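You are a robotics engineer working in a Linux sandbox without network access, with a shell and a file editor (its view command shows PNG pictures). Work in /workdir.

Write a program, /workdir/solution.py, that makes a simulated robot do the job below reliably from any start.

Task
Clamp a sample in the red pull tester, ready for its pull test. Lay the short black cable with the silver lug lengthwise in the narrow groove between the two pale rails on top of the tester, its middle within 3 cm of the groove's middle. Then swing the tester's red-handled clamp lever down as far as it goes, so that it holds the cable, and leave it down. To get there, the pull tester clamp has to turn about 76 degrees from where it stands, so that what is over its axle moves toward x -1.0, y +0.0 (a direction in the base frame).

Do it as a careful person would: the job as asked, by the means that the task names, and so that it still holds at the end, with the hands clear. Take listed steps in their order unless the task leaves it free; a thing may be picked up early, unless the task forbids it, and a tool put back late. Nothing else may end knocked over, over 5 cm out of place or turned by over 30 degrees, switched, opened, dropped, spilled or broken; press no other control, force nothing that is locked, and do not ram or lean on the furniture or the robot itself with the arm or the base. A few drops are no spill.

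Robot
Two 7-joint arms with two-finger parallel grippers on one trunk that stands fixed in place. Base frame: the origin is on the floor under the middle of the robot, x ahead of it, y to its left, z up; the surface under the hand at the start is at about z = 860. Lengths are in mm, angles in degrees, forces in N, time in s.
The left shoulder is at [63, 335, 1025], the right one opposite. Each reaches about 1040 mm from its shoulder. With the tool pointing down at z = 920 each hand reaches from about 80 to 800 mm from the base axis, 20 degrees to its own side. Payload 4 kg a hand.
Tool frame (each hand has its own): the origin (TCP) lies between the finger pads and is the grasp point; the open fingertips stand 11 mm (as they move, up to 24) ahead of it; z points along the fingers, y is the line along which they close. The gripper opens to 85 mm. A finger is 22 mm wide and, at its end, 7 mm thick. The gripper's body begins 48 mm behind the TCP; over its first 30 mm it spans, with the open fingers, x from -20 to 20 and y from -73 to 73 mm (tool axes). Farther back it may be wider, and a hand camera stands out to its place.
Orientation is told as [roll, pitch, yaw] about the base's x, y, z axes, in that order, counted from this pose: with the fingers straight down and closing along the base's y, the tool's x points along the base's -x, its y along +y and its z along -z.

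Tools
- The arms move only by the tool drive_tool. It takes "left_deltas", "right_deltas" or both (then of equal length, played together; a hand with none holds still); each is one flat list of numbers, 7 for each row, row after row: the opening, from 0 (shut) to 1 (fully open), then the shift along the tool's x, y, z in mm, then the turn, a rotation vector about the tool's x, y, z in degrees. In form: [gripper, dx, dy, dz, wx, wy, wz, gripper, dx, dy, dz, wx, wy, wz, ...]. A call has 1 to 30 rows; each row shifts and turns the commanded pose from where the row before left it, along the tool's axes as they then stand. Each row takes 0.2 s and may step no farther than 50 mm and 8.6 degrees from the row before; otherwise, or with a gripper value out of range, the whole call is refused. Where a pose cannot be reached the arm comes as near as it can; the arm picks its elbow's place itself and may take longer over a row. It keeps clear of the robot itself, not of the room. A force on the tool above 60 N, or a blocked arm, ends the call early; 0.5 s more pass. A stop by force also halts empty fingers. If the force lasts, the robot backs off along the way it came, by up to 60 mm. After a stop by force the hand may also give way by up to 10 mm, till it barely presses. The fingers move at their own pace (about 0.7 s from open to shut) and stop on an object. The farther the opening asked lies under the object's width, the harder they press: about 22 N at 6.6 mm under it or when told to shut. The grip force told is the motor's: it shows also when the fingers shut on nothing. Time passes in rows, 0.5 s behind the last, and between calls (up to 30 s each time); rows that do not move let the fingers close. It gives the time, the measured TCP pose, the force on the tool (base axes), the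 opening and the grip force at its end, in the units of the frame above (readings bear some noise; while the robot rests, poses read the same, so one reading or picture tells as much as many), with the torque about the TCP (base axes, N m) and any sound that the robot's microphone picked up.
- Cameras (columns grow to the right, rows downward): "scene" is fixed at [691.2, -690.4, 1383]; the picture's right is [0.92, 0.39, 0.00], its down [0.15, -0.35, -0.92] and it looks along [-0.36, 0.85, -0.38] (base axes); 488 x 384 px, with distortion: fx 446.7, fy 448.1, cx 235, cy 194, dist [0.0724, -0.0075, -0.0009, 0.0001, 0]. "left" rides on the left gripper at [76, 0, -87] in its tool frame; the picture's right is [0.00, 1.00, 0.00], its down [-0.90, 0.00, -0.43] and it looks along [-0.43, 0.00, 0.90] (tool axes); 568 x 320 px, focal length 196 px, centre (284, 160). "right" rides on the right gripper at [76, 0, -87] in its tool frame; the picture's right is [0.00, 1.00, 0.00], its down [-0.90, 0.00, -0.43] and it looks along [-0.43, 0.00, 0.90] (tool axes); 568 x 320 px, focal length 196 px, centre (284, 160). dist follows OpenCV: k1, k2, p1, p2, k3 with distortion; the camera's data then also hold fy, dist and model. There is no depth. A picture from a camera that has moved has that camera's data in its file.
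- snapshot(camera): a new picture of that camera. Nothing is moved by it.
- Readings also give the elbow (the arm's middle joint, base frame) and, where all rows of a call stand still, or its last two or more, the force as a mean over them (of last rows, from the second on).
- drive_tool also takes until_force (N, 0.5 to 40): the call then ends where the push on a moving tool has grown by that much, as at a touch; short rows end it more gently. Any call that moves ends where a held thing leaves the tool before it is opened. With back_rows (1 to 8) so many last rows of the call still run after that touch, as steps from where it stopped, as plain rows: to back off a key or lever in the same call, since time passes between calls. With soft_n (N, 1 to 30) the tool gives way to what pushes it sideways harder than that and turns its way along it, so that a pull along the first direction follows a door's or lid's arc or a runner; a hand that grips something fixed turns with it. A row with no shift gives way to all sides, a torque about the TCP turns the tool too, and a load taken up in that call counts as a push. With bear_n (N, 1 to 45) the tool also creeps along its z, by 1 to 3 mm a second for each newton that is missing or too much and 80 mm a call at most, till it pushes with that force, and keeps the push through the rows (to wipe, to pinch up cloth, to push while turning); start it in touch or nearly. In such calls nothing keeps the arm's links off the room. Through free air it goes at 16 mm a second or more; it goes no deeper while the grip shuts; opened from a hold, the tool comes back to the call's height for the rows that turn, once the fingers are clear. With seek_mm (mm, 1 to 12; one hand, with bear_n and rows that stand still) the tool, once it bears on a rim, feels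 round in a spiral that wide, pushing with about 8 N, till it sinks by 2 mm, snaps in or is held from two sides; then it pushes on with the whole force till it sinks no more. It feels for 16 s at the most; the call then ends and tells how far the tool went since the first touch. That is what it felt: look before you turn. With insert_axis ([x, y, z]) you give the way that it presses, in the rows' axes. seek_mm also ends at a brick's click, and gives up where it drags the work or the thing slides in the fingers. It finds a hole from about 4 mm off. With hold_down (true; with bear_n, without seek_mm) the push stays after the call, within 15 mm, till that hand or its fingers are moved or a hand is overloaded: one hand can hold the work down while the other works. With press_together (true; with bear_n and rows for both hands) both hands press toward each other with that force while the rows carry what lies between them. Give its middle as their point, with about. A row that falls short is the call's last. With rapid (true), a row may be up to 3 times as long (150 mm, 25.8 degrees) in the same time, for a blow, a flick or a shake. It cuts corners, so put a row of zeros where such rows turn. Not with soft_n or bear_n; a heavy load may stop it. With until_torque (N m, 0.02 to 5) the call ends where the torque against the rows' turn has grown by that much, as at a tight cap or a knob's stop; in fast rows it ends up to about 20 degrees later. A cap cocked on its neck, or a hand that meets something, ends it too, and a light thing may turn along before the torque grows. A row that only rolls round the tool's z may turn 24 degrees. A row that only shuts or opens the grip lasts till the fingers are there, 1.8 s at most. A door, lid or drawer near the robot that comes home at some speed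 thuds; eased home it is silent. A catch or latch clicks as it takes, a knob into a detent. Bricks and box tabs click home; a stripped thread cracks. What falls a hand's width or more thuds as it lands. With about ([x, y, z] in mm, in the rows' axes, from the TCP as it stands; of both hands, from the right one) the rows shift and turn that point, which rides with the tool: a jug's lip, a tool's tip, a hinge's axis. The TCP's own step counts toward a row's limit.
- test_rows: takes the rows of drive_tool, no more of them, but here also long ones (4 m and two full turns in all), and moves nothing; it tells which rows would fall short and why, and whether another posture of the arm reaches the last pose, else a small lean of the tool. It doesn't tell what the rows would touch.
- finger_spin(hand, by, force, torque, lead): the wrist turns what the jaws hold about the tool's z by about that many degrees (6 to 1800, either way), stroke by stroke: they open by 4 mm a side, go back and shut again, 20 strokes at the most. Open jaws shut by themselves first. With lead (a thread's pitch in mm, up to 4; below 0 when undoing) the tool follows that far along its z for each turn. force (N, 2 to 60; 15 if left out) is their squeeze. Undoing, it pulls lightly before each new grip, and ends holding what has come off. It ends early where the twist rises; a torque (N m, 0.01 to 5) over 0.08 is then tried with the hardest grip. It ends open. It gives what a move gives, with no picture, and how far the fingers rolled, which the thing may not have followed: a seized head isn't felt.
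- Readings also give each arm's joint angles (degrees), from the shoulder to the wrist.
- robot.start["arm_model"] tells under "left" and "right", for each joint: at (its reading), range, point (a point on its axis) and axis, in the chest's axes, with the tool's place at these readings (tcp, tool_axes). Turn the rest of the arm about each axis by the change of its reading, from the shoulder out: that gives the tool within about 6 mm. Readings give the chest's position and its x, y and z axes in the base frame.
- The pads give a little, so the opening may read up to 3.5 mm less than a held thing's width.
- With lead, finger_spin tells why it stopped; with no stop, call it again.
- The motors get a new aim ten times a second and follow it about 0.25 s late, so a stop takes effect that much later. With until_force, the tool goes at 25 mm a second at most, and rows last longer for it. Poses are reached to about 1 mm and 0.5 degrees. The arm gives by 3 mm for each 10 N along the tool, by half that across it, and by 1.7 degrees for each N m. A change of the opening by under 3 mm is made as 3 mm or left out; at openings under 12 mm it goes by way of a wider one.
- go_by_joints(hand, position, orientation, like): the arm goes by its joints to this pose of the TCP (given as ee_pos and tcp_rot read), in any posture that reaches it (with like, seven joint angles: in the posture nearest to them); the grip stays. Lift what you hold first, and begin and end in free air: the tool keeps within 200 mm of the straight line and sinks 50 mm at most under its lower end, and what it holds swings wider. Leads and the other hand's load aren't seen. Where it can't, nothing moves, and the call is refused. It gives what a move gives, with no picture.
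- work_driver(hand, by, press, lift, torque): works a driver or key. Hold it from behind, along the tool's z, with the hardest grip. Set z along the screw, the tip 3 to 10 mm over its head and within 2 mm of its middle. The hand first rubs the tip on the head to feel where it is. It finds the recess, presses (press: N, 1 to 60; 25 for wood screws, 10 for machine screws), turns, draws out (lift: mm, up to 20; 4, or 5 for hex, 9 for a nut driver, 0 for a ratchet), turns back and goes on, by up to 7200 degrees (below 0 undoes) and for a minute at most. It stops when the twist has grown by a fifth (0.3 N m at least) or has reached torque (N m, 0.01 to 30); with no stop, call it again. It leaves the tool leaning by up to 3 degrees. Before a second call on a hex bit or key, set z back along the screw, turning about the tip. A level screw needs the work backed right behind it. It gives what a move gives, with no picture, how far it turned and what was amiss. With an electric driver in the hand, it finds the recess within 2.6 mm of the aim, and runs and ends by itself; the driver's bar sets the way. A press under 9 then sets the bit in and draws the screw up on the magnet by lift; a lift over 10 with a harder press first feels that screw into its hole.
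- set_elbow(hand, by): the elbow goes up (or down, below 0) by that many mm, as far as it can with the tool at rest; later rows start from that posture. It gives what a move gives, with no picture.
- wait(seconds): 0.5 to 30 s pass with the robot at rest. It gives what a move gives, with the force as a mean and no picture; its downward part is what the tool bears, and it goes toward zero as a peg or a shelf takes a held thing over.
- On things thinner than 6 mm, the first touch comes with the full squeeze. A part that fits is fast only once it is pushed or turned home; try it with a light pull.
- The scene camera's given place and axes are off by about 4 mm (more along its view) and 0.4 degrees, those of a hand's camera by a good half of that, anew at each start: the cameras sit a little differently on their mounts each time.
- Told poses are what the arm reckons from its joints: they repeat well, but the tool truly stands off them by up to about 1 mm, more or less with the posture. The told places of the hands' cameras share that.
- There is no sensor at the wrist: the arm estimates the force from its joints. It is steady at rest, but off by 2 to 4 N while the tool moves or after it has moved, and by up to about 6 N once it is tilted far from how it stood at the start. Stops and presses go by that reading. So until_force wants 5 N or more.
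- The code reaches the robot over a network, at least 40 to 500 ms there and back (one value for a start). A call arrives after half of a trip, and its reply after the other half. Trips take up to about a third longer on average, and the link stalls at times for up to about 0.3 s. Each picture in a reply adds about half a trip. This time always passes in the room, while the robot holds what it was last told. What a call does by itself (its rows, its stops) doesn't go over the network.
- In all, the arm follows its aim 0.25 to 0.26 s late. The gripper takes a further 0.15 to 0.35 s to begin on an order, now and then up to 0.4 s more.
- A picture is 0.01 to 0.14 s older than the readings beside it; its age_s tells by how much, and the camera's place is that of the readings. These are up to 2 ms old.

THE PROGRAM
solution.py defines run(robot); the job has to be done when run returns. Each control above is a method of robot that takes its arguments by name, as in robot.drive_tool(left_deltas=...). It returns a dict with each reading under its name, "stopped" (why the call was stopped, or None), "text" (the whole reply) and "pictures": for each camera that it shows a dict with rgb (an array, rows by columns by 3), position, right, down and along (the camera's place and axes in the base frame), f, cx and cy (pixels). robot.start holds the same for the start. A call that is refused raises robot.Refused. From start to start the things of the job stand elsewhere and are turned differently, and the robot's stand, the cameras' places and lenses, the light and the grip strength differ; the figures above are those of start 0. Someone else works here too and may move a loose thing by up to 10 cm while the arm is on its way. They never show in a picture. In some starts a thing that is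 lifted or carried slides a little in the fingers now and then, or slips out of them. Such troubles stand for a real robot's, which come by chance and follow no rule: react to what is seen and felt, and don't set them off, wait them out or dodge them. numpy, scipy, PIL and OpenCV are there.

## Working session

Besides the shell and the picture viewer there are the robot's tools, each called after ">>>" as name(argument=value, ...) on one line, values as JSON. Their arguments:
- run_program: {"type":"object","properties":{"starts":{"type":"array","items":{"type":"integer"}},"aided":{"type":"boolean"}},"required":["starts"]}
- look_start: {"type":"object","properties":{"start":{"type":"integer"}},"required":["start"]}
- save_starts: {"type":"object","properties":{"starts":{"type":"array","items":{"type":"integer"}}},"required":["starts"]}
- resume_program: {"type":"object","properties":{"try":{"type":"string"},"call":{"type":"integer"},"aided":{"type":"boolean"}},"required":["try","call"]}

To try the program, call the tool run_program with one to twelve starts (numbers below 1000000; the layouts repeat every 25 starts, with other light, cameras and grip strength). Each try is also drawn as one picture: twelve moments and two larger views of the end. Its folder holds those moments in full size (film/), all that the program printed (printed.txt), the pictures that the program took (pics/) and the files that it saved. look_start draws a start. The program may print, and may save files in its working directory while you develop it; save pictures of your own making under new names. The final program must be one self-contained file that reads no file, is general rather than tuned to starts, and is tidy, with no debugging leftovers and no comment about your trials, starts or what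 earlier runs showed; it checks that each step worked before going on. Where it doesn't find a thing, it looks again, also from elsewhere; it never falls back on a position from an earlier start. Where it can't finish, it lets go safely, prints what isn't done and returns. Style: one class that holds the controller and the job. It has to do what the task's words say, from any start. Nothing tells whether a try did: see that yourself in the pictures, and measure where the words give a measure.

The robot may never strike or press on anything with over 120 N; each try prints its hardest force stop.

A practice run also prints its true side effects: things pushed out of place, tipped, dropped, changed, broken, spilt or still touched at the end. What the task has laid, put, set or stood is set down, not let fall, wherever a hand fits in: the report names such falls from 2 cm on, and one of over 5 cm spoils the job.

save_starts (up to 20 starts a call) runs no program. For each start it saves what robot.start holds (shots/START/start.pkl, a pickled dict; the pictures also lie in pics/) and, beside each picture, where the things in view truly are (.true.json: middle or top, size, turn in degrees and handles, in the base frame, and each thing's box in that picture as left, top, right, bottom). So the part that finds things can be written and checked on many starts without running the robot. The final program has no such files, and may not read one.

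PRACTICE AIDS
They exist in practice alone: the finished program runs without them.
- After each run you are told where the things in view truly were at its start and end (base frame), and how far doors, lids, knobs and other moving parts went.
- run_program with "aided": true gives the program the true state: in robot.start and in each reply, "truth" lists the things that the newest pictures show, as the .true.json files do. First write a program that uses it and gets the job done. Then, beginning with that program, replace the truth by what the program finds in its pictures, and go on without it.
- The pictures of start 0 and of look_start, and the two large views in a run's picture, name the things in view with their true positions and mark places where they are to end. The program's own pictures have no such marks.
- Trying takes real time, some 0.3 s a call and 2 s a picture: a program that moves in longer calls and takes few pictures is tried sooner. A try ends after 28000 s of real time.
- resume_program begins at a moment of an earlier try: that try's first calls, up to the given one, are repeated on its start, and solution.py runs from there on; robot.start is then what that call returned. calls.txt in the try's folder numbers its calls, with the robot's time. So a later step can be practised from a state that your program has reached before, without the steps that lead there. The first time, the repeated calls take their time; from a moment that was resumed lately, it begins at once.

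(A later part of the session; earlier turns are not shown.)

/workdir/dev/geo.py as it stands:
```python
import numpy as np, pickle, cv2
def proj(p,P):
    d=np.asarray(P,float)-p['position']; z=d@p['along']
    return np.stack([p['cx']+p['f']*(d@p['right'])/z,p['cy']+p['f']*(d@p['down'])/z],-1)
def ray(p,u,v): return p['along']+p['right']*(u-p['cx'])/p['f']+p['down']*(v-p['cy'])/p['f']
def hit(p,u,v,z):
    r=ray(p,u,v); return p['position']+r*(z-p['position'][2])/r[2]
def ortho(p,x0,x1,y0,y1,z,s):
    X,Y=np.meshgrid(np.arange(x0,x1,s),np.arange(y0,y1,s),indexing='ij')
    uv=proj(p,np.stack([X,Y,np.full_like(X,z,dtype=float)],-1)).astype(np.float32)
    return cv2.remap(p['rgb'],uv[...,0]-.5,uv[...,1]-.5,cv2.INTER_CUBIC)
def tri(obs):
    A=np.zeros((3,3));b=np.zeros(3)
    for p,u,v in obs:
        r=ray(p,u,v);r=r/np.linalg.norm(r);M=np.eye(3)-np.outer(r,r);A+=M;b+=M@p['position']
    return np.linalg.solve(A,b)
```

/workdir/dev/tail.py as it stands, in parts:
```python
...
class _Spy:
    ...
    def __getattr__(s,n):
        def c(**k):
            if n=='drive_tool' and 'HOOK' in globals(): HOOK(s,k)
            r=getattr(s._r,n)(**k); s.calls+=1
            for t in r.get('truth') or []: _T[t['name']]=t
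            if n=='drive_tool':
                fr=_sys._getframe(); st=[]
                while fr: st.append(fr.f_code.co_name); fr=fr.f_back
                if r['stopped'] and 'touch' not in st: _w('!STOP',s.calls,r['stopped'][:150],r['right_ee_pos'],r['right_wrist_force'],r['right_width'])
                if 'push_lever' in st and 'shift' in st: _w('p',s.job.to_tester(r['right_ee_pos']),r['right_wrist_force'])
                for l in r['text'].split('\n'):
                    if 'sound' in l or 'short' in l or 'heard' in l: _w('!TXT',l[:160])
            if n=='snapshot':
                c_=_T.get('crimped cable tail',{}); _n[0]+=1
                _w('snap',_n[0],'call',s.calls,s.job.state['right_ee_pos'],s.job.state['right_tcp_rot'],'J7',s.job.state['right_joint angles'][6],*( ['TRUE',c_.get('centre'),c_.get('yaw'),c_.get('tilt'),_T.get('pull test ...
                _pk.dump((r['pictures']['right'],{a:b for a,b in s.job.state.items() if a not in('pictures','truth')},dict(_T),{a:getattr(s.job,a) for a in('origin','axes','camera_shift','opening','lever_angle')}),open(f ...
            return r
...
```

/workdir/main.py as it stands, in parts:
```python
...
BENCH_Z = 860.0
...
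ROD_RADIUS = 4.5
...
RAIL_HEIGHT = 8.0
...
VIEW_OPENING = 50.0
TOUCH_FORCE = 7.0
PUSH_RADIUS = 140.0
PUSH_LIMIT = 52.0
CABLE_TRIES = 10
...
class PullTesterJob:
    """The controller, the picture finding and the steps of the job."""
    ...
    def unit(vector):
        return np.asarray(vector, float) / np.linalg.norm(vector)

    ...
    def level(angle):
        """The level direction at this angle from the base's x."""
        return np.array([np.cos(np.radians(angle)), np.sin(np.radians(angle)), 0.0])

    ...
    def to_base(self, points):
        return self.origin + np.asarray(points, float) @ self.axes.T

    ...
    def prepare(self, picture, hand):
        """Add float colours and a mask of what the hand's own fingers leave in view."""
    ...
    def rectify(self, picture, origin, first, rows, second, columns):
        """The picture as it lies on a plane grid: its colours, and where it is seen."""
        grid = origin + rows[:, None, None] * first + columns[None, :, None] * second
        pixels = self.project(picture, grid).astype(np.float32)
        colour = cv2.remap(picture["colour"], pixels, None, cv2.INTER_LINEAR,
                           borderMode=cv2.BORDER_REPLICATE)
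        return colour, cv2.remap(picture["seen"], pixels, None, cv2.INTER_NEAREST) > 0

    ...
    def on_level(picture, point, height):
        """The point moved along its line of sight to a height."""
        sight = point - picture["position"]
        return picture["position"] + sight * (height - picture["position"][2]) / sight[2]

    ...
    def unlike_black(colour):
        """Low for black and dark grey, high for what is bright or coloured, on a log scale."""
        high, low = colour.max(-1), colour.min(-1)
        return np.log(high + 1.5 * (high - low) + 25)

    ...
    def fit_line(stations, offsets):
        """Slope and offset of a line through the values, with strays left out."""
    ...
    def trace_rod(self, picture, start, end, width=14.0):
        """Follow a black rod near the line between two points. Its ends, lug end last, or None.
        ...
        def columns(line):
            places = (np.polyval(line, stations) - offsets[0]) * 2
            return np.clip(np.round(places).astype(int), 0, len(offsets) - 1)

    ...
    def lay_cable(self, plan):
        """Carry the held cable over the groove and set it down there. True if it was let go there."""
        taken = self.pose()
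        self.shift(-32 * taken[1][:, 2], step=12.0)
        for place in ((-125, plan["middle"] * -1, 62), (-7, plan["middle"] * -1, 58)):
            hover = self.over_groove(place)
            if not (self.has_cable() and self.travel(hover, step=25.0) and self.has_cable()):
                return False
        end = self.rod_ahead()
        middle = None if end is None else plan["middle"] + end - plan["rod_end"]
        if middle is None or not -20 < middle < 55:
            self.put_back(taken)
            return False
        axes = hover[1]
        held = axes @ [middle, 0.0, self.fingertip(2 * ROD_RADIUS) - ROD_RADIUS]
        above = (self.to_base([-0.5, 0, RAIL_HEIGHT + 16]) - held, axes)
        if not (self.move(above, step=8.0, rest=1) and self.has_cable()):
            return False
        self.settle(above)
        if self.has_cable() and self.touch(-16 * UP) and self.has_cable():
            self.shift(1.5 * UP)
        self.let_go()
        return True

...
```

```bash
cd /workdir && sed -n 328,635p main.py
```

```text
    def fit_line(stations, offsets):
        """Slope and offset of a line through the values, with strays left out."""
        keep = np.ones(len(stations), bool)
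        for _ in range(4):
            line = np.polyfit(stations[keep], offsets[keep], 1)
            misfit = np.abs(offsets - np.polyval(line, stations))
            keep = misfit <= max(2.5 * np.median(misfit), 0.3)
        return line

    def calibrate_camera(self):
        """Find how far the camera sits sideways off its told place, from the shut fingers' symmetry."""
        picture = self.look()
        position, axes = self.pose()
        pads = position + axes @ [11.0, 0.0, 4.0]
        column, row = self.project(picture, pads)
        grey = np.log(picture["colour"][int(row) - 7:int(row) + 8].mean((0, 2)) + 10)
        middles, spread = column + np.arange(-12, 12, 0.1), np.arange(0.5, 16, 0.5)
        left, right = (np.interp(middles[:, None] + sign * spread, np.arange(len(grey)), grey)
                       for sign in (-1, 1))
        left, right = (side - side.mean(1, keepdims=True) for side in (left, right))
        likeness = (left * right).sum(1) / (np.square(left) + np.square(right)).sum(1).clip(0.3) * 2
        if likeness.max() > 0.6:
            depth = (pads - picture["position"]) @ picture["along"]
            self.camera_shift -= (middles[likeness.argmax()] - column) * depth / picture["f"]

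    # -------------------------------------------------------- finding the tester

    def spot_tester(self, pictures):
        """Roughly place the tester's frame on the big red patch. False if there is none."""
        xs, ys = np.arange(350.0, 950.0, 4.0), np.arange(-500.0, 500.0, 4.0)
        red = np.zeros((len(xs), len(ys)), np.float32)
        other = np.zeros_like(red)
        top = UP * (BENCH_Z + TESTER_HEIGHT)
        for picture in pictures:
            colour, seen = self.rectify(picture, top, self.level(0), xs, self.level(90), ys)
            is_red = (self.redness(colour) > 0.58) & (colour[..., 1] < 1.6 * colour[..., 2] + 10)
            red[seen & is_red] = 1
            other[seen & ~is_red & (colour.max(-1) > 90)] = 1
        votes = np.where(red > 0, red, -0.5 * other)
        best = (0.12, None, None)
        for angle in range(-40, 41, 5):
            housing = np.zeros((101, 101), np.float32)
            corners = cv2.boxPoints(((50, 50), tuple(TESTER_HALF[::-1] / 2), -angle))
            cv2.fillConvexPoly(housing, np.int32(np.round(corners)), 1.0)
            match = cv2.filter2D(votes, -1, housing / housing.sum(), borderType=cv2.BORDER_CONSTANT)
            i, j = np.unravel_index(match.argmax(), match.shape)
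            if match[i, j] > best[0]:
                best = (match[i, j], top + [xs[i], ys[j], 0], self.turn(UP, angle))
        if best[1] is not None:
            self.origin, self.axes = best[1:]
        return best[1] is not None

    def rail_ridges(self, picture, axes, xs, ys):
        """How much each place looks like a pale strip on red, and where that can be told."""
        colour, seen = self.rectify(picture, self.origin + UP * (RAIL_HEIGHT - 1),
                                    axes[:, 0], xs, axes[:, 1], ys)
        pale, red = np.log(colour[..., 1] + 15), self.redness(colour) > 0.4
        gap = int(round(7 / (xs[1] - xs[0])))
        ridge = pale - np.maximum(np.roll(pale, gap, 0), np.roll(pale, -gap, 0))
        ridge *= (np.roll(red, gap, 0) | np.roll(red, -gap, 0)) & ~red
        return np.clip(ridge, 0, 0.4) / 0.4, seen & np.roll(seen, gap, 0) & np.roll(seen, -gap, 0)

    def find_rails(self, picture, span, turns):
        """Move the tester's frame onto the pair of rails in the picture. False if it isn't there."""
        xs, ys = np.arange(-span - 30, span + 31, 1.0), np.arange(-span - 120, span + 121, 2.0)
        offset, half = int(RAIL_OFFSET), int(RAIL_LENGTH / 4)
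        best = (0.25, None, None)
        for angle in turns:
            axes = self.turn(UP, angle) @ self.axes
            ridge, seen = self.rail_ridges(picture, axes, xs, ys)
            votes = cv2.blur(np.float32((ridge - 0.3) * seen), (1, 3))
            votes = cv2.blur(votes, (2 * half, 1), borderType=cv2.BORDER_CONSTANT)
            match = np.minimum(votes[:-2 * offset], votes[2 * offset:])
            i, j = np.unravel_index(match.argmax(), match.shape)
            if match[i, j] > best[0]:
                best = (match[i, j], self.origin + axes @ [xs[i + offset], ys[j] - 1, 0], axes)
        if best[1] is None:
            return False
        self.origin, self.axes = best[1:]
        return self.align_to_rails(picture)

    def align_to_rails(self, picture):
        """Put the frame's y exactly on the line midway between the rails. False if they aren't seen."""
        xs, ys = np.arange(-30, 30.1, 0.5), np.arange(-90, 91, 2.0)
        ridge, seen = self.rail_ridges(picture, self.axes, xs, ys)
        middles, usable = [], np.ones(len(ys), bool)
        for side in (-RAIL_OFFSET, RAIL_OFFSET):
            band = np.abs(xs - side) < 7
            weight = ridge[band].sum(0)
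            usable &= seen[band].all(0) & (weight > 4)
            middles.append(xs[band] @ ridge[band] / weight.clip(1e-6))
        if usable.sum() < 25:
            return False
        slope, offset = self.fit_line(ys[usable], np.mean(middles, 0)[usable])
        self.origin = self.to_base([offset, 0, 0])
        self.axes = self.turn(UP, -np.degrees(slope)) @ self.axes
        return True

    def find_lever(self, picture):
        """The red handle's angle and its offset along the axle, or None."""
        red = np.clip(self.redness(picture["colour"]), 0.4, 1.3) * picture["seen"]
        ring = np.radians(np.arange(0, 360, 20))[:, None]
        side = self.axes[:, 1]

        def outline(angle, offset, margin):
            along, back = self.lever_axes(angle)
            circle = (HANDLE_RADIUS + margin) * (np.cos(ring) * back + np.sin(ring) * side)
            ends = [circle + reach * along for reach in (HANDLE_SPAN[0], HANDLE_SPAN[1] + margin)]
            pixels = self.project(picture, self.to_base(LEVER_AXLE) + offset * side + np.vstack(ends))
            mask = np.zeros(red.shape, np.uint8)
            cv2.fillConvexPoly(mask, cv2.convexHull(np.int32(np.round(pixels * 16))), 1, shift=4)
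            return mask

        def contrast(guess):
            handle = outline(*guess, -0.5)
            inside = handle & picture["seen"]
            around = outline(*guess, 4.0) & picture["seen"] & (1 - handle)
            if cv2.countNonZero(inside) <= 0.5 * cv2.countNonZero(handle):
                return 0.0
            return cv2.mean(red, inside)[0] - cv2.mean(red, around)[0]

        best = max(itertools.product(np.arange(-4, 87, 2.0), (-5.0, 0.0, 5.0)), key=contrast)
        best = max(itertools.product(best[0] + np.arange(-2, 2.1, 0.5), best[1] + np.arange(-4, 4.1, 1)),
                   key=contrast)
        return best if contrast(best) > 0.25 else None

    # --------------------------------------------------------- finding the cable

    def trace_rod(self, picture, start, end, width=14.0):
        """Follow a black rod near the line between two points. Its ends, lug end last, or None.

        The ends lie on the right lines of sight; their depth is that of the given line.
        """
        middle, length = (start + end) / 2, np.linalg.norm(end - start)
        along = (end - start) / length
        across = self.unit(np.cross(along, middle - picture["position"]))
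        stations = np.arange(-length / 2 - 70, length / 2 + 70, 1.0)
        offsets = np.arange(-width - 12, width + 12.1, 0.5)
        colour, seen = self.rectify(picture, middle, along, stations, across, offsets)
        shade = cv2.blur(self.unlike_black(colour), (9, 3))
        flanks = np.minimum(np.roll(shade, 18, 1), np.roll(shade, -18, 1))
        ridge = np.clip(flanks - shade, 0, 1.0) * seen * (np.abs(offsets) <= width)

        def columns(line):
            places = (np.polyval(line, stations) - offsets[0]) * 2
            return np.clip(np.round(places).astype(int), 0, len(offsets) - 1)

        rows, body = np.arange(len(stations)), np.abs(stations) < length / 2
        line = max(itertools.product(np.arange(-0.14, 0.141, 0.01), np.arange(-width, width + 1)),
                   key=lambda guess: ridge[rows, columns(guess)][body].sum())
        weight = np.maximum(ridge - 0.5 * ridge[rows, columns(line)][:, None], 0)
        weight *= np.abs(offsets - np.polyval(line, stations)[:, None]) < 6
        usable = body & (ridge[rows, columns(line)] > 0.15)
        if usable.sum() < 40:
            return None
        line = self.fit_line(stations[usable], weight[usable] @ offsets / weight[usable].sum(1))

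        on_line = rows, columns(line)
        depth = (flanks - shade)[on_line]
        black = np.median(shade[on_line][usable])
        rise = np.clip(0.5 * np.median(depth[usable]), 0.25, 0.6)
        is_rod = (shade[on_line] < black + rise) & (depth > 0.08) & seen[on_line]
        total = np.concatenate([[0], np.cumsum(np.where(is_rod, 1.0, -1.5))])
        last = np.argmax(total - np.minimum.accumulate(total))
        first = np.argmin(total[:last + 1])
        if last - first < 60 or first < 22 or last > len(stations) - 22:
            return None

        tint = cv2.blur((colour.max(-1) - colour.min(-1)) / (colour.max(-1) + 15), (7, 1))[on_line]
        metal = [np.mean((0.1 * np.minimum(np.abs(depth), 1) + 0.3 * np.minimum(shade[on_line] - black, 0.6)
                          - tint)[zone]) if seen[on_line][zone].mean() > 0.5 else 0.0
                 for zone in (slice(first - 21, first - 4), slice(last + 4, last + 21))]
        ends = [middle + s * along + np.polyval(line, s) * across
                for s in (stations[first] - 0.5, stations[last] - 0.5)]
        warmth = np.log((colour[..., 0] + 6) / (colour[..., 2] + 6))
        return {"ends": np.array(ends if metal[1] >= metal[0] else ends[::-1]),
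                "metal": max(metal), "lug": abs(metal[1] - metal[0]), "depth": np.median(depth[usable]),
                "warmth": min(np.median(np.roll(warmth, side, 1)[on_line][first:last]) for side in (-22, 22)),
                "whole": seen[on_line][first - 3:last + 3].all()}

    def rod_guesses(self, picture, height):
        """Stretches of a level plane that look like a black rod, the most likely first."""
        places = np.arange(-640.0, 640.0, 2.0)
        middle = np.array([520.0, -40.0, height])
        colour, seen = self.rectify(picture, middle, self.level(0), places, self.level(90), places)
        layers = np.dstack([self.unlike_black(colour), np.float32(seen)])
        centre, guesses = len(places) / 2, []
        for angle in np.arange(0, 180, 4.0):
            turning = cv2.getRotationMatrix2D((centre, centre), -angle, 1.0)
            shade, known = cv2.split(cv2.warpAffine(layers, turning, seen.shape))
            shade = cv2.blur(shade, (3, 5))
            ridge = np.minimum(np.roll(shade, 6, 1), np.roll(shade, -6, 1)) - shade
            ridge = np.clip(ridge, 0, 0.6) * (known > 0.99)
            match = 1.5 * cv2.blur(ridge, (1, 55)) - 0.8 * cv2.blur(ridge, (1, 111))
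            along, across = self.level(angle), self.level(angle + 90)
            for i, j in np.argwhere((match > 0.16) & (match == cv2.dilate(match, np.ones((31, 9))))):
                guesses.append((match[i, j], middle + places[i] * along + places[j] * across, along))
        kept = []
        for guess in sorted(guesses, key=lambda guess: -guess[0]):
            local = self.to_tester(guess[1])
            on_tester = np.all(np.abs(local[:2]) < TESTER_HALF + 10)
            if (on_tester == (height > self.origin[2]) and guess[1][0] > 230 and local[0] < 190
                    and all(np.linalg.norm(guess[1] - other[1]) > 25 for other in kept)):
                kept.append(guess)
        return kept[:6]

    def spot_cables(self, pictures):
        """What looks like the cable on the bench or on the tester, the most likely first."""
        found = []
        for picture, floor in itertools.product(pictures, (BENCH_Z, self.origin[2])):
            height = floor + ROD_RADIUS
            for _, middle, along in self.rod_guesses(picture, height):
                rod = self.trace_rod(picture, middle - 55 * along, middle + 55 * along)
                if rod is None:
                    continue
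                ends = np.array([self.on_level(picture, end, height) for end in rod["ends"]])
                misfit = abs(np.linalg.norm(ends[1] - ends[0]) - ROD_LENGTH)
                score = min(rod["depth"], 0.8) + 2 * min(rod["metal"], 0.1) - misfit / 60
                if floor == BENCH_Z:
                    score -= 1.2 * np.clip(0.5 - rod["warmth"], 0, 0.35)
                if score > 0:
                    found.append(dict(rod, ends=ends, score=score))
        return sorted(found, key=lambda rod: -rod["score"])

    def view_poses(self, ends):
        """Two poses side by side from which the camera has the whole cable in view."""
        along = self.unit((ends[1] - ends[0]) * [1, 1, 0])
        hand = self.hand_points(FULL_OPENING)[::3]
        for height, lean, sign in itertools.product((100, 140, 190, 240), (0, 20, 35), (1, -1)):
            axes = self.tool_axes(sign * along, lean, self.axes[:, 0])
            centre = self.cable_middle(ends) - axes @ [10.0, 0.0, height]
            poses = [(centre + side * axes[:, 1], axes) for side in (-30, 30)]
            if all(self.in_reach(pose) and self.clearance(pose, hand) > 16 for pose in poses):
                return poses
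        return []

    def cable_middle(self, ends):
        return ends.mean(0) + LUG_LENGTH / 2 * self.unit(ends[1] - ends[0])

    def triangulate(self, pictures, rods):
        """The rod's ends from two views, or None if the views don't agree on a rod of its size."""
        views = [rod["ends"] for rod in rods]
        if np.dot(*(ends[1] - ends[0] for ends in views)) < 0:
            unsure = int(rods[1]["lug"] < rods[0]["lug"])
            views[unsure] = views[unsure][::-1]
        eyes = [picture["position"] for picture in pictures]
        ends = []
        for first, second in zip(*views):
            sights = np.column_stack([first - eyes[0], eyes[1] - second])
            reach = np.linalg.lstsq(sights, eyes[1] - eyes[0], rcond=None)[0]
            pair = np.array([eyes[0] + reach[0] * sights[:, 0], eyes[1] - reach[1] * sights[:, 1]])
            if np.linalg.norm(pair[1] - pair[0]) > 7:
                return None
            ends.append(pair.mean(0))
        ends = np.array(ends)
        fits = abs(np.linalg.norm(ends[1] - ends[0]) - ROD_LENGTH) < 11
        return ends if fits and ends[:, 2].min() > BENCH_Z - 8 else None

    def measure_cable(self, guess):
        """Look closely from two places at what may be the cable. The rod's ends, or None."""
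        for _ in range(3):
            self.pictures, rods = [], []
            for pose in self.view_poses(guess):
                self.opening = FULL_OPENING
                if not self.travel(pose):
                    return None
                self.pictures.append(self.look())
                rod = self.trace_rod(self.pictures[-1], *guess)
                if rod is None or abs(np.linalg.norm(np.diff(rod["ends"], axis=0)) - ROD_LENGTH) > 25:
                    rod = next(iter(self.spot_cables(self.pictures[-1:])), rod)
                rods.append(rod)
            if not rods or rods[1] is None:
                return None
            ends = self.triangulate(self.pictures, rods) if rods[0] else None
            if ends is not None and np.linalg.norm(ends - guess, axis=1).max() < 30:
                return ends
            guess = rods[1]["ends"] if ends is None else ends
        return ends

    def search_poses(self):
        """Places from which the bench in front of the tester, and the tester's top, can be seen."""
        back = -self.axes[:, 0]
        for place, lean in (((-190, -60, 200), 0), ((-190, 130, 200), 0), ((-190, -280, 200), -0),
                            ((-120, -40, 190), 20), ((-270, -60, 160), 0), ((-120, 60, 230), 30)):
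            pose = (self.to_base(place), self.tool_axes(self.turn(UP, -25) @ back, lean, -back))
            if self.in_reach(pose):
                yield pose

    def find_cable(self):
        """The rod's ends, lug end last: from the newest pictures, else from other places."""
        rejected = []
        for pose in itertools.chain([None], self.search_poses()):
            if pose is not None:
                self.opening = FULL_OPENING
                self.travel(pose)
                self.pictures = [self.look()]
            for rod in self.spot_cables(self.pictures)[:2]:
                place = rod["ends"].mean(0)
                if rod["score"] > 0.3 and sum(np.linalg.norm(place - old) < 30 for old in rejected) < 2:
                    ends = self.measure_cable(rod["ends"])
                    if ends is not None:
                        return ends
                    rejected.append(place)
        return None

    def low_things(self, ends):
        """Points on the tops of the yellow and the white things that lie beside the cable."""
        picture, middle = self.pictures[-1], self.cable_middle(ends)
```

```bash
cd /workdir && head -75 runs/008_start0/log.txt | cut -c1-260
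```

```text
 > locate_tester t 0.0
   < set_opening None [341.2, -158.5, 1198.1] F[1.4, 2.1, 0.4] w0.0
   snap 1 call 3 [341.2, -158.5, 1198.1] [0.0, 0.0, 0.0] J7 148.8 TRUE [399.0, -90.0, 865.0] 90.0 0 80.0
   < calibrate_camera None -1.85
   < spot_tester True [598. -16. 940.] 5.00
   snap 2 call 5 [493.5, -25.3, 1065.1] [19.9, 0.0, -84.9] J7 50.1 TRUE [399.0, -90.0, 865.0] 90.0 0 80.0
   < align_to_rails True [599.2 -13.  940. ] -0.06
   < find_rails True [599.2 -13.  940. ] -0.06
   snap 3 call 7 [574.6, -33.1, 1024.8] [20.0, 0.0, -90.0] J7 52.1 TRUE [399.0, -90.0, 865.0] 90.0 0 80.0
   < align_to_rails True [600.1 -13.  940. ] -0.15
 < locate_tester True 
 > find_cable t 10.2
   < spot_cables ({ends:[ 402.1 -178.6 864.5 400.9 -59.9 864.5], metal:0.16, lug:0.37, depth:0.65, warmth:0.45, whole:True, score:0.77}, {ends:[ 403.2 -170.5 864.5 402.8 -52.6 864.5], metal:0.18, lug:0.34, depth:0.68, warmth:0.37, whole:True, score:0.69}, {end
   > measure_cable t 10.2
     snap 4 call 9 [371.1, -105.3, 964.4] [0.0, 0.1, -89.6] J7 55.1 TRUE [399.0, -90.0, 865.0] 90.0 0 80.0
     < trace_rod {ends:[ 400.5 -177.1 864.2 401.1 -57.1 864.5], metal:0.14, lug:0.30, depth:0.87, warmth:0.36, whole:True} 
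     snap 5 call 11 [432.0, -105.0, 964.8] [-0.1, 0.1, -89.6] J7 61.1 TRUE [399.0, -90.0, 865.0] 90.0 0 80.0
     < trace_rod {ends:[ 401. -176.1 864.7 401.8 -57.1 864.4], metal:0.03, lug:0.15, depth:0.98, warmth:0.32, whole:True} 
     < triangulate [ 400.7 -178.  862.7 401.5 -57.4 862.2] 
   < measure_cable [ 400.7 -178.  862.7 401.5 -57.4 862.2] 
 < find_cable [ 400.7 -178.  862.7 401.5 -57.4 862.2] 
 < is_seated False [-199. -165.5 -77.3 -198.5 -44.9 -77.8]
 < plan_grasp {cost:0.00, pose:([ 401.2 -103.1 882.1], []), lean:0, middle:10, rod_end:45.50} 
 > grasp_cable t 16.6
   < settle None [401.7, -103.0, 914.2] F[-0.5, 2.6, 0.1] w20.8
   snap 6 call 13 [401.7, -103.0, 914.2] [-0.1, -0.1, -90.2] J7 57.8 TRUE [399.0, -90.0, 865.0] 90.0 0 80.0
   < trace_rod {ends:[ 400.6 -179.5 862.7 401.8 -57.5 862.2], metal:0.09, lug:0.24, depth:0.95, warmth:0.33, whole:True} 
   < touch True [401.2, -103.1, 884.2] F[-1.1, 1.6, 1.7] w20.8
   < set_opening None [401.2, -103.1, 884.4] F[-1.5, 0.7, 0.5] w9.2
 < grasp_cable True 
 > lay_cable t 24.8
   snap 7 call 20 [593.0, -23.9, 997.8] [20.1, 0.0, -90.4] J7 51.6 TRUE [600.0, -10.0, 980.0] 90.0 20 80.0
   < rod_ahead 46.00 
   < settle None [593.0, -24.1, 982.9] F[-0.1, 1.9, -1.2] w9.2
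   < touch True [592.6, -24.3, 970.5] F[-1.5, 0.4, 3.2] w9.2
   < set_opening None [593.8, -24.4, 972.2] F[2.5, 0.4, -1.3] w17.2
 < lay_cable True 
 > measure_cable t 38.4
   snap 8 call 27 [537.6, -22.6, 1028.2] [20.1, -0.3, -90.2] J7 46.9 TRUE [604.0, -11.0, 945.0] 91.0 0 80.0
   < trace_rod {ends:[604.6 -99. 947.2 603.4 20. 946.3], metal:0.20, lug:0.58, depth:0.55, warmth:0.51, whole:True} 
   snap 9 call 29 [593.9, -23.0, 1048.1] [20.0, -0.3, -90.2] J7 52.9 TRUE [604.0, -11.0, 945.0] 91.0 0 80.0
   < trace_rod {ends:[607.8 -97. 946.1 607.7 22. 946. ], metal:0.06, lug:0.35, depth:0.71, warmth:0.66, whole:True} 
   < triangulate [ 609.4 -104.5 939.2 610.4  18.8 934.6] 
 < measure_cable [ 609.4 -104.5 939.2 610.4  18.8 934.6] 
 < is_seated False [ 9.5 -91.5 -0.8 10.2 31.9 -5.4]
 < plan_grasp {cost:25.35, pose:([606.2 -27.6 955.8], []), lean:-11, middle:-10, rod_end:74.50} 
 > grasp_cable t 42.0
   < settle None [599.4, -26.5, 986.8] F[-0.5, 0.9, 0.3] w20.8
   snap 10 call 33 [599.4, -26.5, 986.8] [-10.9, 2.0, 89.4] J7 -107.5 TRUE [604.0, -11.0, 945.0] 91.0 0 80.0
   < trace_rod {ends:[608.5 -91.1 938.5 608.4 38.9 933.5], metal:0.08, lug:0.29, depth:0.82, warmth:0.51, whole:True} 
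 < grasp_cable False 
 snap 11 call 34 [599.4, -26.5, 986.8] [-10.9, 2.0, 89.4] J7 -107.5 TRUE [604.0, -11.0, 945.0] 91.0 0 80.0
 > find_cable t 51.9
   < spot_cables ({ends:[607.5 -92.1 944.5 606.1 28.1 944.5], metal:0.10, lug:0.32, depth:0.84, warmth:0.63, whole:True, score:1.00}, {ends:[608.1 -91.8 944.5 605.2 27.4 944.5], metal:0.17, lug:0.37, depth:0.90, warmth:0.53, whole:True, score:0.99}, {ends:[607
   > measure_cable t 51.9
     snap 12 call 36 [544.1, -17.5, 1028.2] [20.2, -0.2, -89.6] J7 47.3 TRUE [604.0, -11.0, 945.0] 91.0 0 80.0
     < trace_rod {ends:[ 606.2 -100.6 943.7 606.4  20.4 944.6], metal:0.10, lug:0.45, depth:0.57, warmth:0.53, whole:True} 
     snap 13 call 38 [600.4, -17.4, 1048.2] [20.1, -0.2, -89.6] J7 53.9 TRUE [604.0, -11.0, 945.0] 91.0 0 80.0
     < trace_rod {ends:[608.1 -98.6 944.6 607.8 21.4 944.8], metal:0.03, lug:0.32, depth:0.65, warmth:0.57, whole:True} 
     < triangulate [ 609.4 -105.2 938.  608.7  20.  940.5] 
   < measure_cable [ 609.4 -105.2 938.  608.7  20.  940.5] 
 < find_cable [ 609.4 -105.2 938.  608.7  20.  940.5] 
 < is_seated False [ 9.5 -92.1 -2.  8.5 33.  0.5]
 < plan_grasp {cost:16.00, pose:([605.2 -28.5 958.9], []), lean:-11, middle:-10, rod_end:74.50} 
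 > grasp_cable t 62.3
   < settle None [598.8, -29.2, 991.0] F[-0.2, 2.0, -2.1] w20.8
   snap 14 call 41 [598.8, -29.2, 991.0] [-11.2, -1.4, 90.3] J7 -104.4 TRUE [604.0, -11.0, 945.0] 91.0 0 80.0
   < trace_rod {ends:[608.3 -91.7 938. 608.2 32.3 940.7], metal:0.05, lug:0.27, depth:0.75, warmth:0.64, whole:True} 
 < grasp_cable False 
 snap 15 call 42 [598.8, -29.2, 991.0] [-11.2, -1.4, 90.3] J7 -104.4 TRUE [604.0, -11.0, 945.0] 91.0 0 80.0
 > find_cable t 71.1
   < spot_cables ({ends:[607.5 -93.1 944.5 606.4 28.6 944.5], metal:0.13, lug:0.36, depth:0.86, warmth:0.57, whole:True, score:0.97}, {ends:[608.1 -93.1 944.5 605.  29.2 944.5], metal:0.16, lug:0.38, depth:0.90, warmth:0.37, whole:True, score:0.96}, {ends:[607
   > measure_cable t 71.1
     snap 16 call 44 [544.2, -18.6, 1028.9] [20.1, -0.1, -89.4] J7 48.3 TRUE [604.0, -11.0, 945.0] 91.0 0 80.0
     < trace_rod {ends:[606.3 -99.6 943.8 605.9 20.4 944.2], metal:0.12, lug:0.47, depth:0.53, warmth:0.48, whole:True} 
```

```bash
cd /workdir && cat > dev/t2.py <<'E'
import sys,pickle,numpy as np,cv2
sys.path.insert(0,'dev')
from geo import *
ims=[]
for f in sys.argv[1:]:
    p,st,T,A=pickle.load(open(f,'rb'))
    p=dict(p)
    for k in('position','right','down','along'): p[k]=np.array(p[k],float)
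    p['position']=p['position']+A['camera_shift']*p['right']
    c=T['crimped cable tail']; C=np.array(c['centre']); yaw=np.radians(c['yaw'])
    s=0.2
    o=ortho(p,C[0]-25,C[0]+25,C[1]-110,C[1]+110,C[2],s).copy()
    cv2.line(o,(0,125),(1100,125),(0,255,0),1)
    for y in(-84.5,35.5,84.5): cv2.line(o,(int((110+y)/s),0),(int((110+y)/s),40),(0,255,255),1)
    cv2.putText(o,f[-20:]+str(np.round(p['position']-C)),(3,240),0,0.5,(255,0,255),1)
    ims.append(o)
    print(f,c)
cv2.imwrite('/tmp/o.png',np.vstack(ims)[...,::-1])
E
python3 dev/t2.py runs/008_start0/s0{4,5,8,9}.pkl runs/008_start0/s10.pkl
```

```text
runs/008_start0/s04.pkl {'name': 'crimped cable tail', 'centre': [399.0, -90.0, 865.0], 'size': [169.0, 16.0, 10.0], 'yaw': 90.0, 'tilt': 0, 'foot_top_z': [860.0, 870.0]}
runs/008_start0/s05.pkl {'name': 'crimped cable tail', 'centre': [399.0, -90.0, 865.0], 'size': [169.0, 16.0, 10.0], 'yaw': 90.0, 'tilt': 0, 'foot_top_z': [860.0, 870.0]}
runs/008_start0/s08.pkl {'name': 'crimped cable tail', 'centre': [604.0, -11.0, 945.0], 'size': [169.0, 16.0, 10.0], 'yaw': 91.0, 'tilt': 0, 'foot_top_z': [940.0, 950.0]}
runs/008_start0/s09.pkl {'name': 'crimped cable tail', 'centre': [604.0, -11.0, 945.0], 'size': [169.0, 16.0, 10.0], 'yaw': 91.0, 'tilt': 0, 'foot_top_z': [940.0, 950.0]}
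runs/008_start0/s10.pkl {'name': 'crimped cable tail', 'centre': [604.0, -11.0, 945.0], 'size': [169.0, 16.0, 10.0], 'yaw': 91.0, 'tilt': 0, 'foot_top_z': [940.0, 950.0]}
```

View /tmp/o.png

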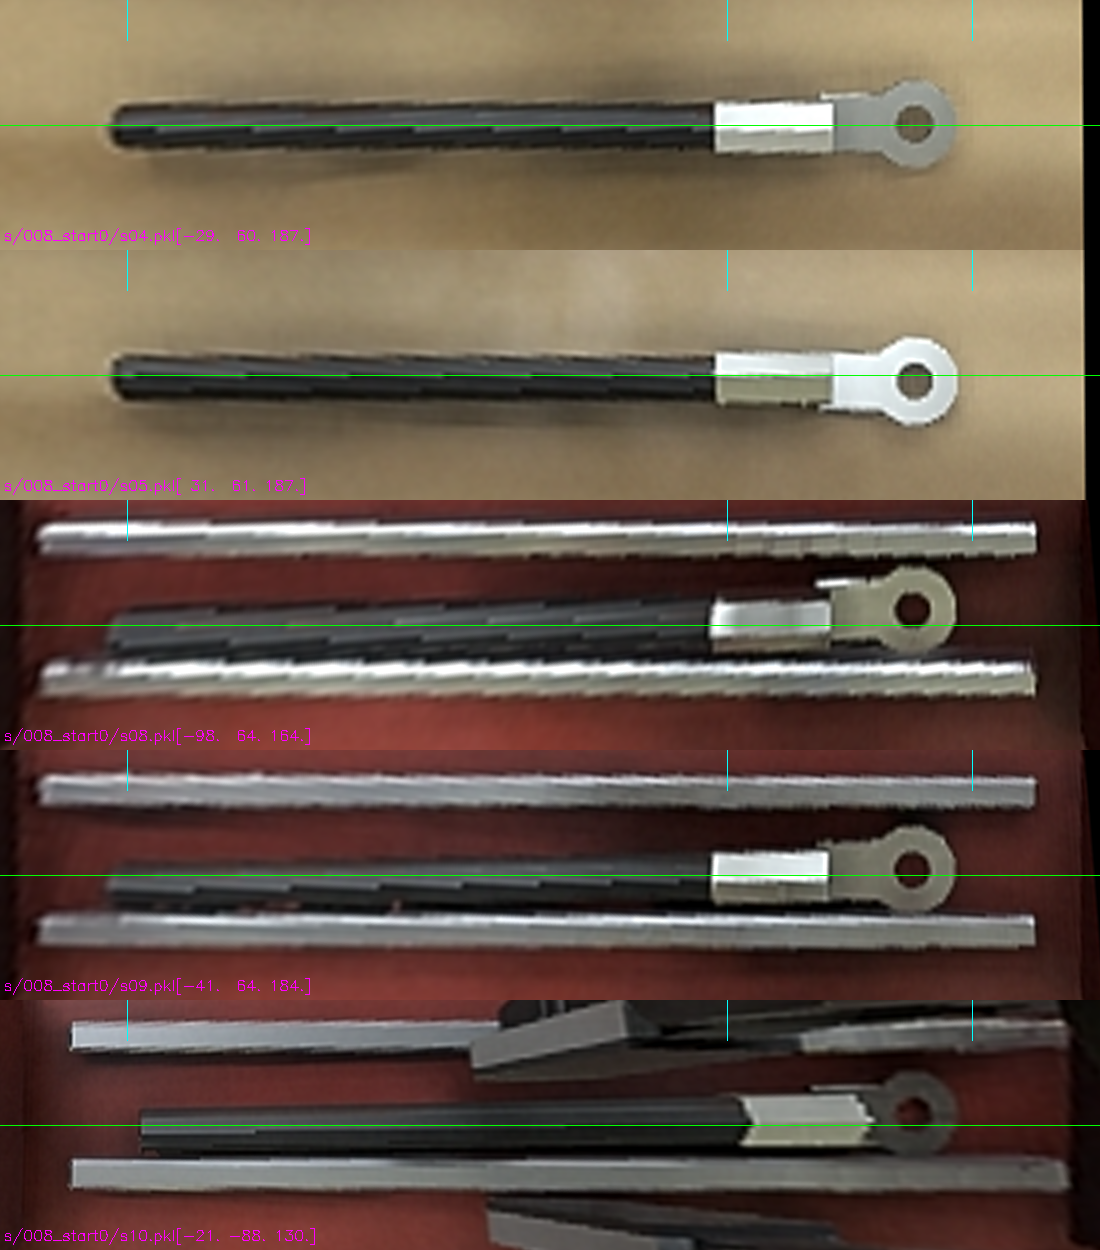

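```bash
cd /workdir && cat > dev/t3.py <<'E'
import sys,pickle,numpy as np,importlib.util,glob
np.set_printoptions(precision=1,suppress=True,linewidth=200)
sp=importlib.util.spec_from_file_location('m','main.py'); m=importlib.util.module_from_spec(sp); sp.loader.exec_module(m)
class R: pass
def load(f):
    p,st,T,A=pickle.load(open(f,'rb'))
    r=R(); r.start=st; j=m.PullTesterJob(r)
    for k,v in A.items(): setattr(j,k,v)
    return j,j.prepare(p,'right'),T
def true_ends(T):
    c=T['crimped cable tail']; C=np.array(c['centre'])-[0,0,.3]; a=m.PullTesterJob.level(c['yaw'])
    return np.array([C-84.5*a,C+35.5*a])
if __name__=='__main__':
  for f in sys.argv[1:]:
    j,p,T=load(f)
    if 'crimped cable tail' not in T: continue
    e=true_ends(T)
    out=[]
    for d in(-4,0,4):
        rod=j.trace_rod(p,*(e+[d,0,0]))
        out.append(None if rod is None else (np.array([j.on_level(p,x,e[0,2]) for x in rod['ends']])-e)[:,:2].T.ravel())
    print(f[-22:],e.mean(0),np.round(p['position']-e.mean(0)),*out)
E
python3 dev/t3.py runs/008_start0/s{02,04,05,06,08,09,10,12,13,14}.pkl
cat > dev/t4.py <<'E'
import sys; sys.path.insert(0,'dev')
from t3 import *
for f in sys.argv[1:]:
    j,p,T=load(f); e=true_ends(T); mid=e.mean(0); al=j.unit(e[1]-e[0]); ac=j.unit(np.cross(al,mid-p['position']))
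    off=np.arange(-10,10.1,1); c,_=j.rectify(p,mid,al,np.arange(0,40.),ac,off); c=c.mean(0)
    print(f,ac); print(np.round(c.T).astype(int)); print(np.round(j.unlike_black(c)*100).astype(int))
E
python3 dev/t4.py runs/008_start0/s{04,08,09,10}.pkl
```

```text
uns/008_start0/s02.pkl [ 399.  -114.5  864.7] [ 57. 161. 282.] [ 3.5  3.9 37.5 -3.9] [ 3.6  3.9 37.  -3.2] [ 3.5  3.9 37.4 -3.5]
uns/008_start0/s04.pkl [ 399.  -114.5  864.7] [-29.  84. 187.] [ 1.5  2.1 -2.1 -2.6] [ 1.4  2.1 -2.7 -2.5] [ 1.4  2.1 -2.2 -2.5]
uns/008_start0/s05.pkl [ 399.  -114.5  864.7] [ 31.  85. 188.] [ 2.1  2.9 -1.6 -3.3] [ 2.1  2.9 -2.2 -2.4] [ 2.1  2.9 -1.7 -2.5]
uns/008_start0/s06.pkl [ 399.  -114.5  864.7] [  2.  87. 137.] [ 1.7  2.8 -2.2 -2.4] [ 1.7  2.8 -2.5 -2.5] [ 1.6  2.8 -2.5 -2.5]
uns/008_start0/s08.pkl [604.4 -35.5 944.7] [-98.  89. 165.] [ 0.6  1.3 -6.2 -4.9] [ 0.6  1.3 -5.7 -4.6] [ 0.5  1.4 -6.  -4.3]
uns/008_start0/s09.pkl [604.4 -35.5 944.7] [-42.  88. 185.] [ 2.7  4.7 -3.4 -2.6] [ 2.7  4.7 -3.9 -2.6] [ 2.7  4.6 -3.3 -2.5]
uns/008_start0/s10.pkl [604.4 -35.5 944.7] [-21. -63. 131.] [2.  3.  4.7 3.5] [2.  3.  4.6 3. ] [2.  3.  4.4 3.3]
uns/008_start0/s12.pkl [604.4 -35.5 944.7] [-92.  93. 165.] [ 0.4  2.9 -4.1 -4. ] [ 0.3  2.9 -4.6 -4.7] [ 0.3  2.9 -4.  -4.4]
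uns/008_start0/s13.pkl [604.4 -35.5 944.7] [-36.  94. 185.] [ 2.5  4.4 -2.3 -2.6] [ 2.5  4.5 -2.8 -2.6] [ 2.5  4.4 -2.3 -2.5]
uns/008_start0/s14.pkl [604.4 -35.5 944.7] [-21. -71. 130.] [1.7 3.8 3.7 3.7] [1.7 3.9 3.6 4.2] [1.7 3.8 3.4 3.5]
runs/008_start0/s04.pkl [-1.   0.  -0.2]
[[101  96  94  91  87  73  45  37  39  53  75  78  76  65  75 112 124 126 129 132 136]
 [ 86  82  81  79  76  65  41  36  39  55  78  81  78  64  70 102 111 111 113 116 120]
 [ 61  59  58  58  58  51  32  32  39  56  80  83  79  61  59  84  88  86  87  89  91]]
[523 518 515 511 505 488 448 424 418 444 472 475 469 456 482 519 531 535 538 541 543]
runs/008_start0/s08.pkl [-0.9 -0.  -0.5]
[[139 150 205 194  92  41  40  41  55  66  69  79  73  58  43  49  58  61  63  63  62]
 [136 152 207 196  94  42  40  42  57  69  72  82  75  56  35  30  30  29  29  30  30]
 [124 143 204 197  96  43  41  43  58  71  75  85  78  59  36  29  29  27  27  27  27]]
[523 525 547 542 485 428 421 424 447 464 469 478 470 446 440 463 484 492 495 496 495]
runs/008_start0/s09.pkl [-1.  -0.  -0.2]
[[134 172 137  58  22  27  35  37  50  76  81  81  71  57  60  69  71  70  66  62  60]
 [139 177 140  58  20  25  34  38  52  79  85  84  70  49  40  39  38  37  35  33  32]
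 [140 182 146  61  20  24  33  38  54  83  88  87  73  51  40  38  37  35  34  32  30]]
[516 540 521 451 395 404 412 418 444 476 482 480 462 455 475 494 500 499 494 489 486]
runs/008_start0/s10.pkl [-1.  -0.  -0.2]
[[108 109 115  88  32   9  19  28  27  27  40  44  45  52  44  44  47  48  47  54  57]
 [111 112 118  89  30   8  18  28  28  29  42  46  48  54  41  31  25  24  25  35  43]
 [107 109 118  91  31   8  17  26  26  28  43  47  49  55  41  30  24  23  23  32  39]]
[496 496 499 478 408 360 384 403 400 402 427 435 437 442 429 448 466 470 468 471 471]
```

```bash
cd /workdir && python3 - <<'E'
s=open('main.py').read()
old=s[s.index("        weight = np.maximum(ridge - 0.5 * ridge[rows"):s.index("        on_line = rows, columns(line)")]
new='''        usable = body & (ridge[rows, columns(line)] > 0.15)
        if usable.sum() < 40:
            return None
        slope = np.gradient(cv2.blur(self.unlike_black(colour), (3, 9)), axis=1)
        edges = np.roll(slope, -10, 1).clip(0.001) * np.roll(-slope, 10, 1).clip(0.001)
        edges = np.square(edges) * (np.abs(offsets - np.polyval(line, stations)[:, None]) < 5)
        line = self.fit_line(stations[usable], edges[usable] @ offsets / edges[usable].sum(1))

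'''
s=s.replace(old,new)
s=s.replace(''',
                "whole": seen[on_line][first - 3:last + 3].all()}''','}')
open('main.py','w').write(s)
E
python3 dev/t3.py runs/008_start0/s{02,04,05,06,08,09,10,12,13,14}.pkl; cat dev/t1.py
```

```text
uns/008_start0/s02.pkl [ 399.  -114.5  864.7] [ 57. 161. 282.] [ 2.1  2.3 35.3 -4. ] [ 2.2  2.2 35.8 -4.3] [ 2.2  2.2 35.3 -3.6]
uns/008_start0/s04.pkl [ 399.  -114.5  864.7] [-29.  84. 187.] [ 0.1  0.7 -1.9 -2.6] [ 0.1  0.7 -2.5 -3.5] [ 0.1  0.7 -2.  -3.4]
uns/008_start0/s05.pkl [ 399.  -114.5  864.7] [ 31.  85. 188.] [ 0.5  1.5 -1.9 -3.4] [ 0.5  1.5 -1.4 -3.5] [ 0.5  1.6 -1.9 -2.5]
uns/008_start0/s06.pkl [ 399.  -114.5  864.7] [  2.  87. 137.] [ 0.4  2.  -2.3 -3.4] [ 0.4  1.9 -2.5 -2.5] [ 0.4  1.9 -2.4 -2.5]
uns/008_start0/s08.pkl [604.4 -35.5 944.7] [-98.  89. 165.] [ 0.1  0.9 -6.  -4.8] [ 0.1  0.7 -5.5 -4.5] [ 0.1  0.8 -5.9 -5.2]
uns/008_start0/s09.pkl [604.4 -35.5 944.7] [-42.  88. 185.] [ 1.   2.3 -4.2 -4.6] [ 1.   2.2 -4.6 -4.5] [ 1.   2.2 -4.  -4.5]
uns/008_start0/s10.pkl [604.4 -35.5 944.7] [-21. -63. 131.] [-0.2  2.2 30.7  3.4] [-0.3  2.3 28.5  2.9] [-0.3  2.3 26.3  3.2]
uns/008_start0/s12.pkl [604.4 -35.5 944.7] [-92.  93. 165.] [ 0.3  1.3 -4.1 -4.9] [ 0.3  1.2 -4.6 -4.6] [ 0.2  1.3 -4.  -4.3]
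uns/008_start0/s13.pkl [604.4 -35.5 944.7] [-36.  94. 185.] [ 0.9  2.1 -4.1 -4.6] [ 0.9  2.1 -3.6 -4.5] [ 0.9  2.2 -4.  -4.5]
uns/008_start0/s14.pkl [604.4 -35.5 944.7] [-21. -71. 130.] [-0.3  2.8 17.7  3.6] [-0.3  2.8 17.5  4. ] [-0.2  2.9 21.2  4.3]
import sys,pickle,json,time; sys.path.insert(0,'/workdir')
import numpy as np, main
np.set_printoptions(precision=1,suppress=True,linewidth=200)
class R: pass
o=[]
for s in range(40):
    r=R(); r.start=pickle.load(open(f'shots/{s}/start.pkl','rb'))
    T={}
    for c in ['scene','left','right']:
        for t in json.load(open(f'shots/{s}/pics/000_{c}.true.json'))['things']: T.setdefault(t['name'],t)
    j=main.PullTesterJob(r); t=time.time()
    pics=[j.prepare(r.start['pictures'][h],h) for h in('right','left')]
    ok=j.spot_tester(pics)
    f=j.spot_cables(pics); C=np.array(T['crimped cable tail']['centre'])
    good=[sc for sc,en in f if np.linalg.norm(en[1]-35.5*j.unit(en[1]-en[0])-C)<15]; bad=[sc for sc,en in f if sc not in good]
    o.append(f"{s}:{max(good+[0]):.2f}/{max(bad+[0]):.2f}")
print(' '.join(o))
```

```bash
cd /workdir && python3 - <<'E'
s=open('main.py').read()
old=s[s.index("        on_line = rows, columns(line)"):s.index("        total = np.concatenate([[0], np.cumsum")]
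new='''        on_line, core = (rows, columns(line)), np.ones((1, 9), np.uint8)
        darkest = cv2.erode(shade, core)[on_line]
        depth = cv2.dilate(flanks - shade, core)[on_line]
        black = np.median(darkest[usable])
        rise = np.clip(0.5 * np.median(depth[usable]), 0.25, 0.6)
        is_rod = (darkest < black + rise) & (depth > 0.08) & seen[on_line]
'''
s=s.replace(old,new)
s=s.replace("0.3 * np.minimum(shade[on_line] - black, 0.6)","0.3 * np.minimum(darkest - black, 0.6)")
open('main.py','w').write(s)
s=open('dev/t1.py').read()
s=s.replace("good=[sc for sc,en in f if","f=[(x['score'],x['ends']) for x in f]\n    good=[sc for sc,en in f if")
open('dev/t1.py','w').write(s)
E
python3 dev/t3.py runs/008_start0/s{02,04,05,06,08,09,10,12,13,14}.pkl; python3 dev/t1.py
```

```text
uns/008_start0/s02.pkl [ 399.  -114.5  864.7] [ 57. 161. 282.] [ 2.1  2.3 35.3 -4. ] [ 2.2  2.2 35.8 -3.3] [ 2.2  2.2 35.3 -3.6]
uns/008_start0/s04.pkl [ 399.  -114.5  864.7] [-29.  84. 187.] [ 0.1  0.7 -1.9 -2.6] [ 0.1  0.7 -2.5 -2.5] [ 0.1  0.7 -2.  -2.4]
uns/008_start0/s05.pkl [ 399.  -114.5  864.7] [ 31.  85. 188.] [ 0.5  1.5 -1.9 -2.4] [ 0.5  1.6 -2.4 -2.5] [ 0.5  1.6 -1.9 -2.5]
uns/008_start0/s06.pkl [ 399.  -114.5  864.7] [  2.  87. 137.] [ 0.4  2.  -2.3 -2.4] [ 0.4  1.9 -2.5 -2.5] [ 0.4  1.9 -2.4 -2.5]
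uns/008_start0/s08.pkl [604.4 -35.5 944.7] [-98.  89. 165.] [ 0.1  0.9 -4.  -3.8] [ 0.1  0.7 -4.5 -4.5] [ 0.1  0.8 -3.9 -4.2]
uns/008_start0/s09.pkl [604.4 -35.5 944.7] [-42.  88. 185.] [ 1.   2.3 -3.2 -3.6] [ 1.   2.2 -3.6 -3.5] [ 1.   2.2 -3.  -3.5]
uns/008_start0/s10.pkl [604.4 -35.5 944.7] [-21. -63. 131.] [-0.3  2.2  6.6  3.4] [-0.4  2.3  6.5  2.9] [-0.4  2.3  6.4  3.2]
uns/008_start0/s12.pkl [604.4 -35.5 944.7] [-92.  93. 165.] [ 0.3  1.3 -4.1 -3.9] [ 0.2  1.2 -3.6 -4.6] [ 0.2  1.3 -4.  -4.3]
uns/008_start0/s13.pkl [604.4 -35.5 944.7] [-36.  94. 185.] [ 0.9  2.1 -2.1 -2.6] [ 0.9  2.1 -2.6 -2.5] [ 0.9  2.2 -2.  -3.5]
uns/008_start0/s14.pkl [604.4 -35.5 944.7] [-21. -71. 130.] [-0.4  2.8  5.6  3.6] [-0.4  2.8  6.5  4. ] [-0.3  2.9  3.3  4.3]
0:0.79/0.62 1:0.85/0.23 2:1.00/0.54 3:0.95/0.80 4:0.73/0.20 5:0.77/0.58 6:0.80/0.43 7:0.79/0.58 8:0.79/0.38 9:0.91/0.50 10:0.67/0.23 11:0.92/0.28 12:0.88/0.39 13:0.78/0.32 14:0.84/0.28 15:0.79/0.61 16:0.84/0.41 17:0.75/0.31 18:0.76/0.41 19:0.64/0.42 20:0.78/0.31 21:0.97/0.31 22:0.83/0.37 23:0.98/0.50 24:0.81/0.34 25:0.78/0.25 26:0.78/0.50 27:0.90/0.64 28:0.84/0.58 29:0.82/0.32 30:0.67/0.53 31:0.91/0.45 32:0.82/0.18 33:0.77/0.38 34:0.71/0.22 35:0.71/0.19 36:0.95/0.57 37:0.85/0.40 38:0.77/0.11 39:0.86/0.31
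```

```bash
cd /workdir && grep -n "darkest" main.py && python3 - <<'E'
s=open('main.py').read()
old='''        return ends if fits and ends[:, 2].min() > BENCH_Z - 8 else None
'''
new='''        if not fits or ends[:, 2].min() < BENCH_Z - 8:
            return None
        for height in (BENCH_Z + ROD_RADIUS, self.origin[2] + ROD_RADIUS):
            if abs(ends[:, 2].mean() - height) < 7 and np.ptp(ends[:, 2]) < 7:
                return np.mean([[self.on_level(picture, end, height) for end in view]
                                for picture, view in zip(pictures, views)], 0)
        return ends
'''
assert old in s
s=s.replace(old,new)
s=s.replace("self.to_base([-0.5, 0, RAIL_HEIGHT + 16])","self.to_base([-ROLL_ALLOWANCE, 0, RAIL_HEIGHT + 16])")
s=s.replace("TOUCH_FORCE = 7.0\n","TOUCH_FORCE = 7.0\nROLL_ALLOWANCE = 2.5\n")
open('main.py','w').write(s)
E
cat main.py dev/tail.py > solution.py
```

```text
487:        darkest = cv2.erode(shade, core)[on_line]
489:        black = np.median(darkest[usable])
491:        is_rod = (darkest < black + rise) & (depth > 0.08) & seen[on_line]
499:        metal = [np.mean((0.1 * np.minimum(np.abs(depth), 1) + 0.3 * np.minimum(darkest - black, 0.6)
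```

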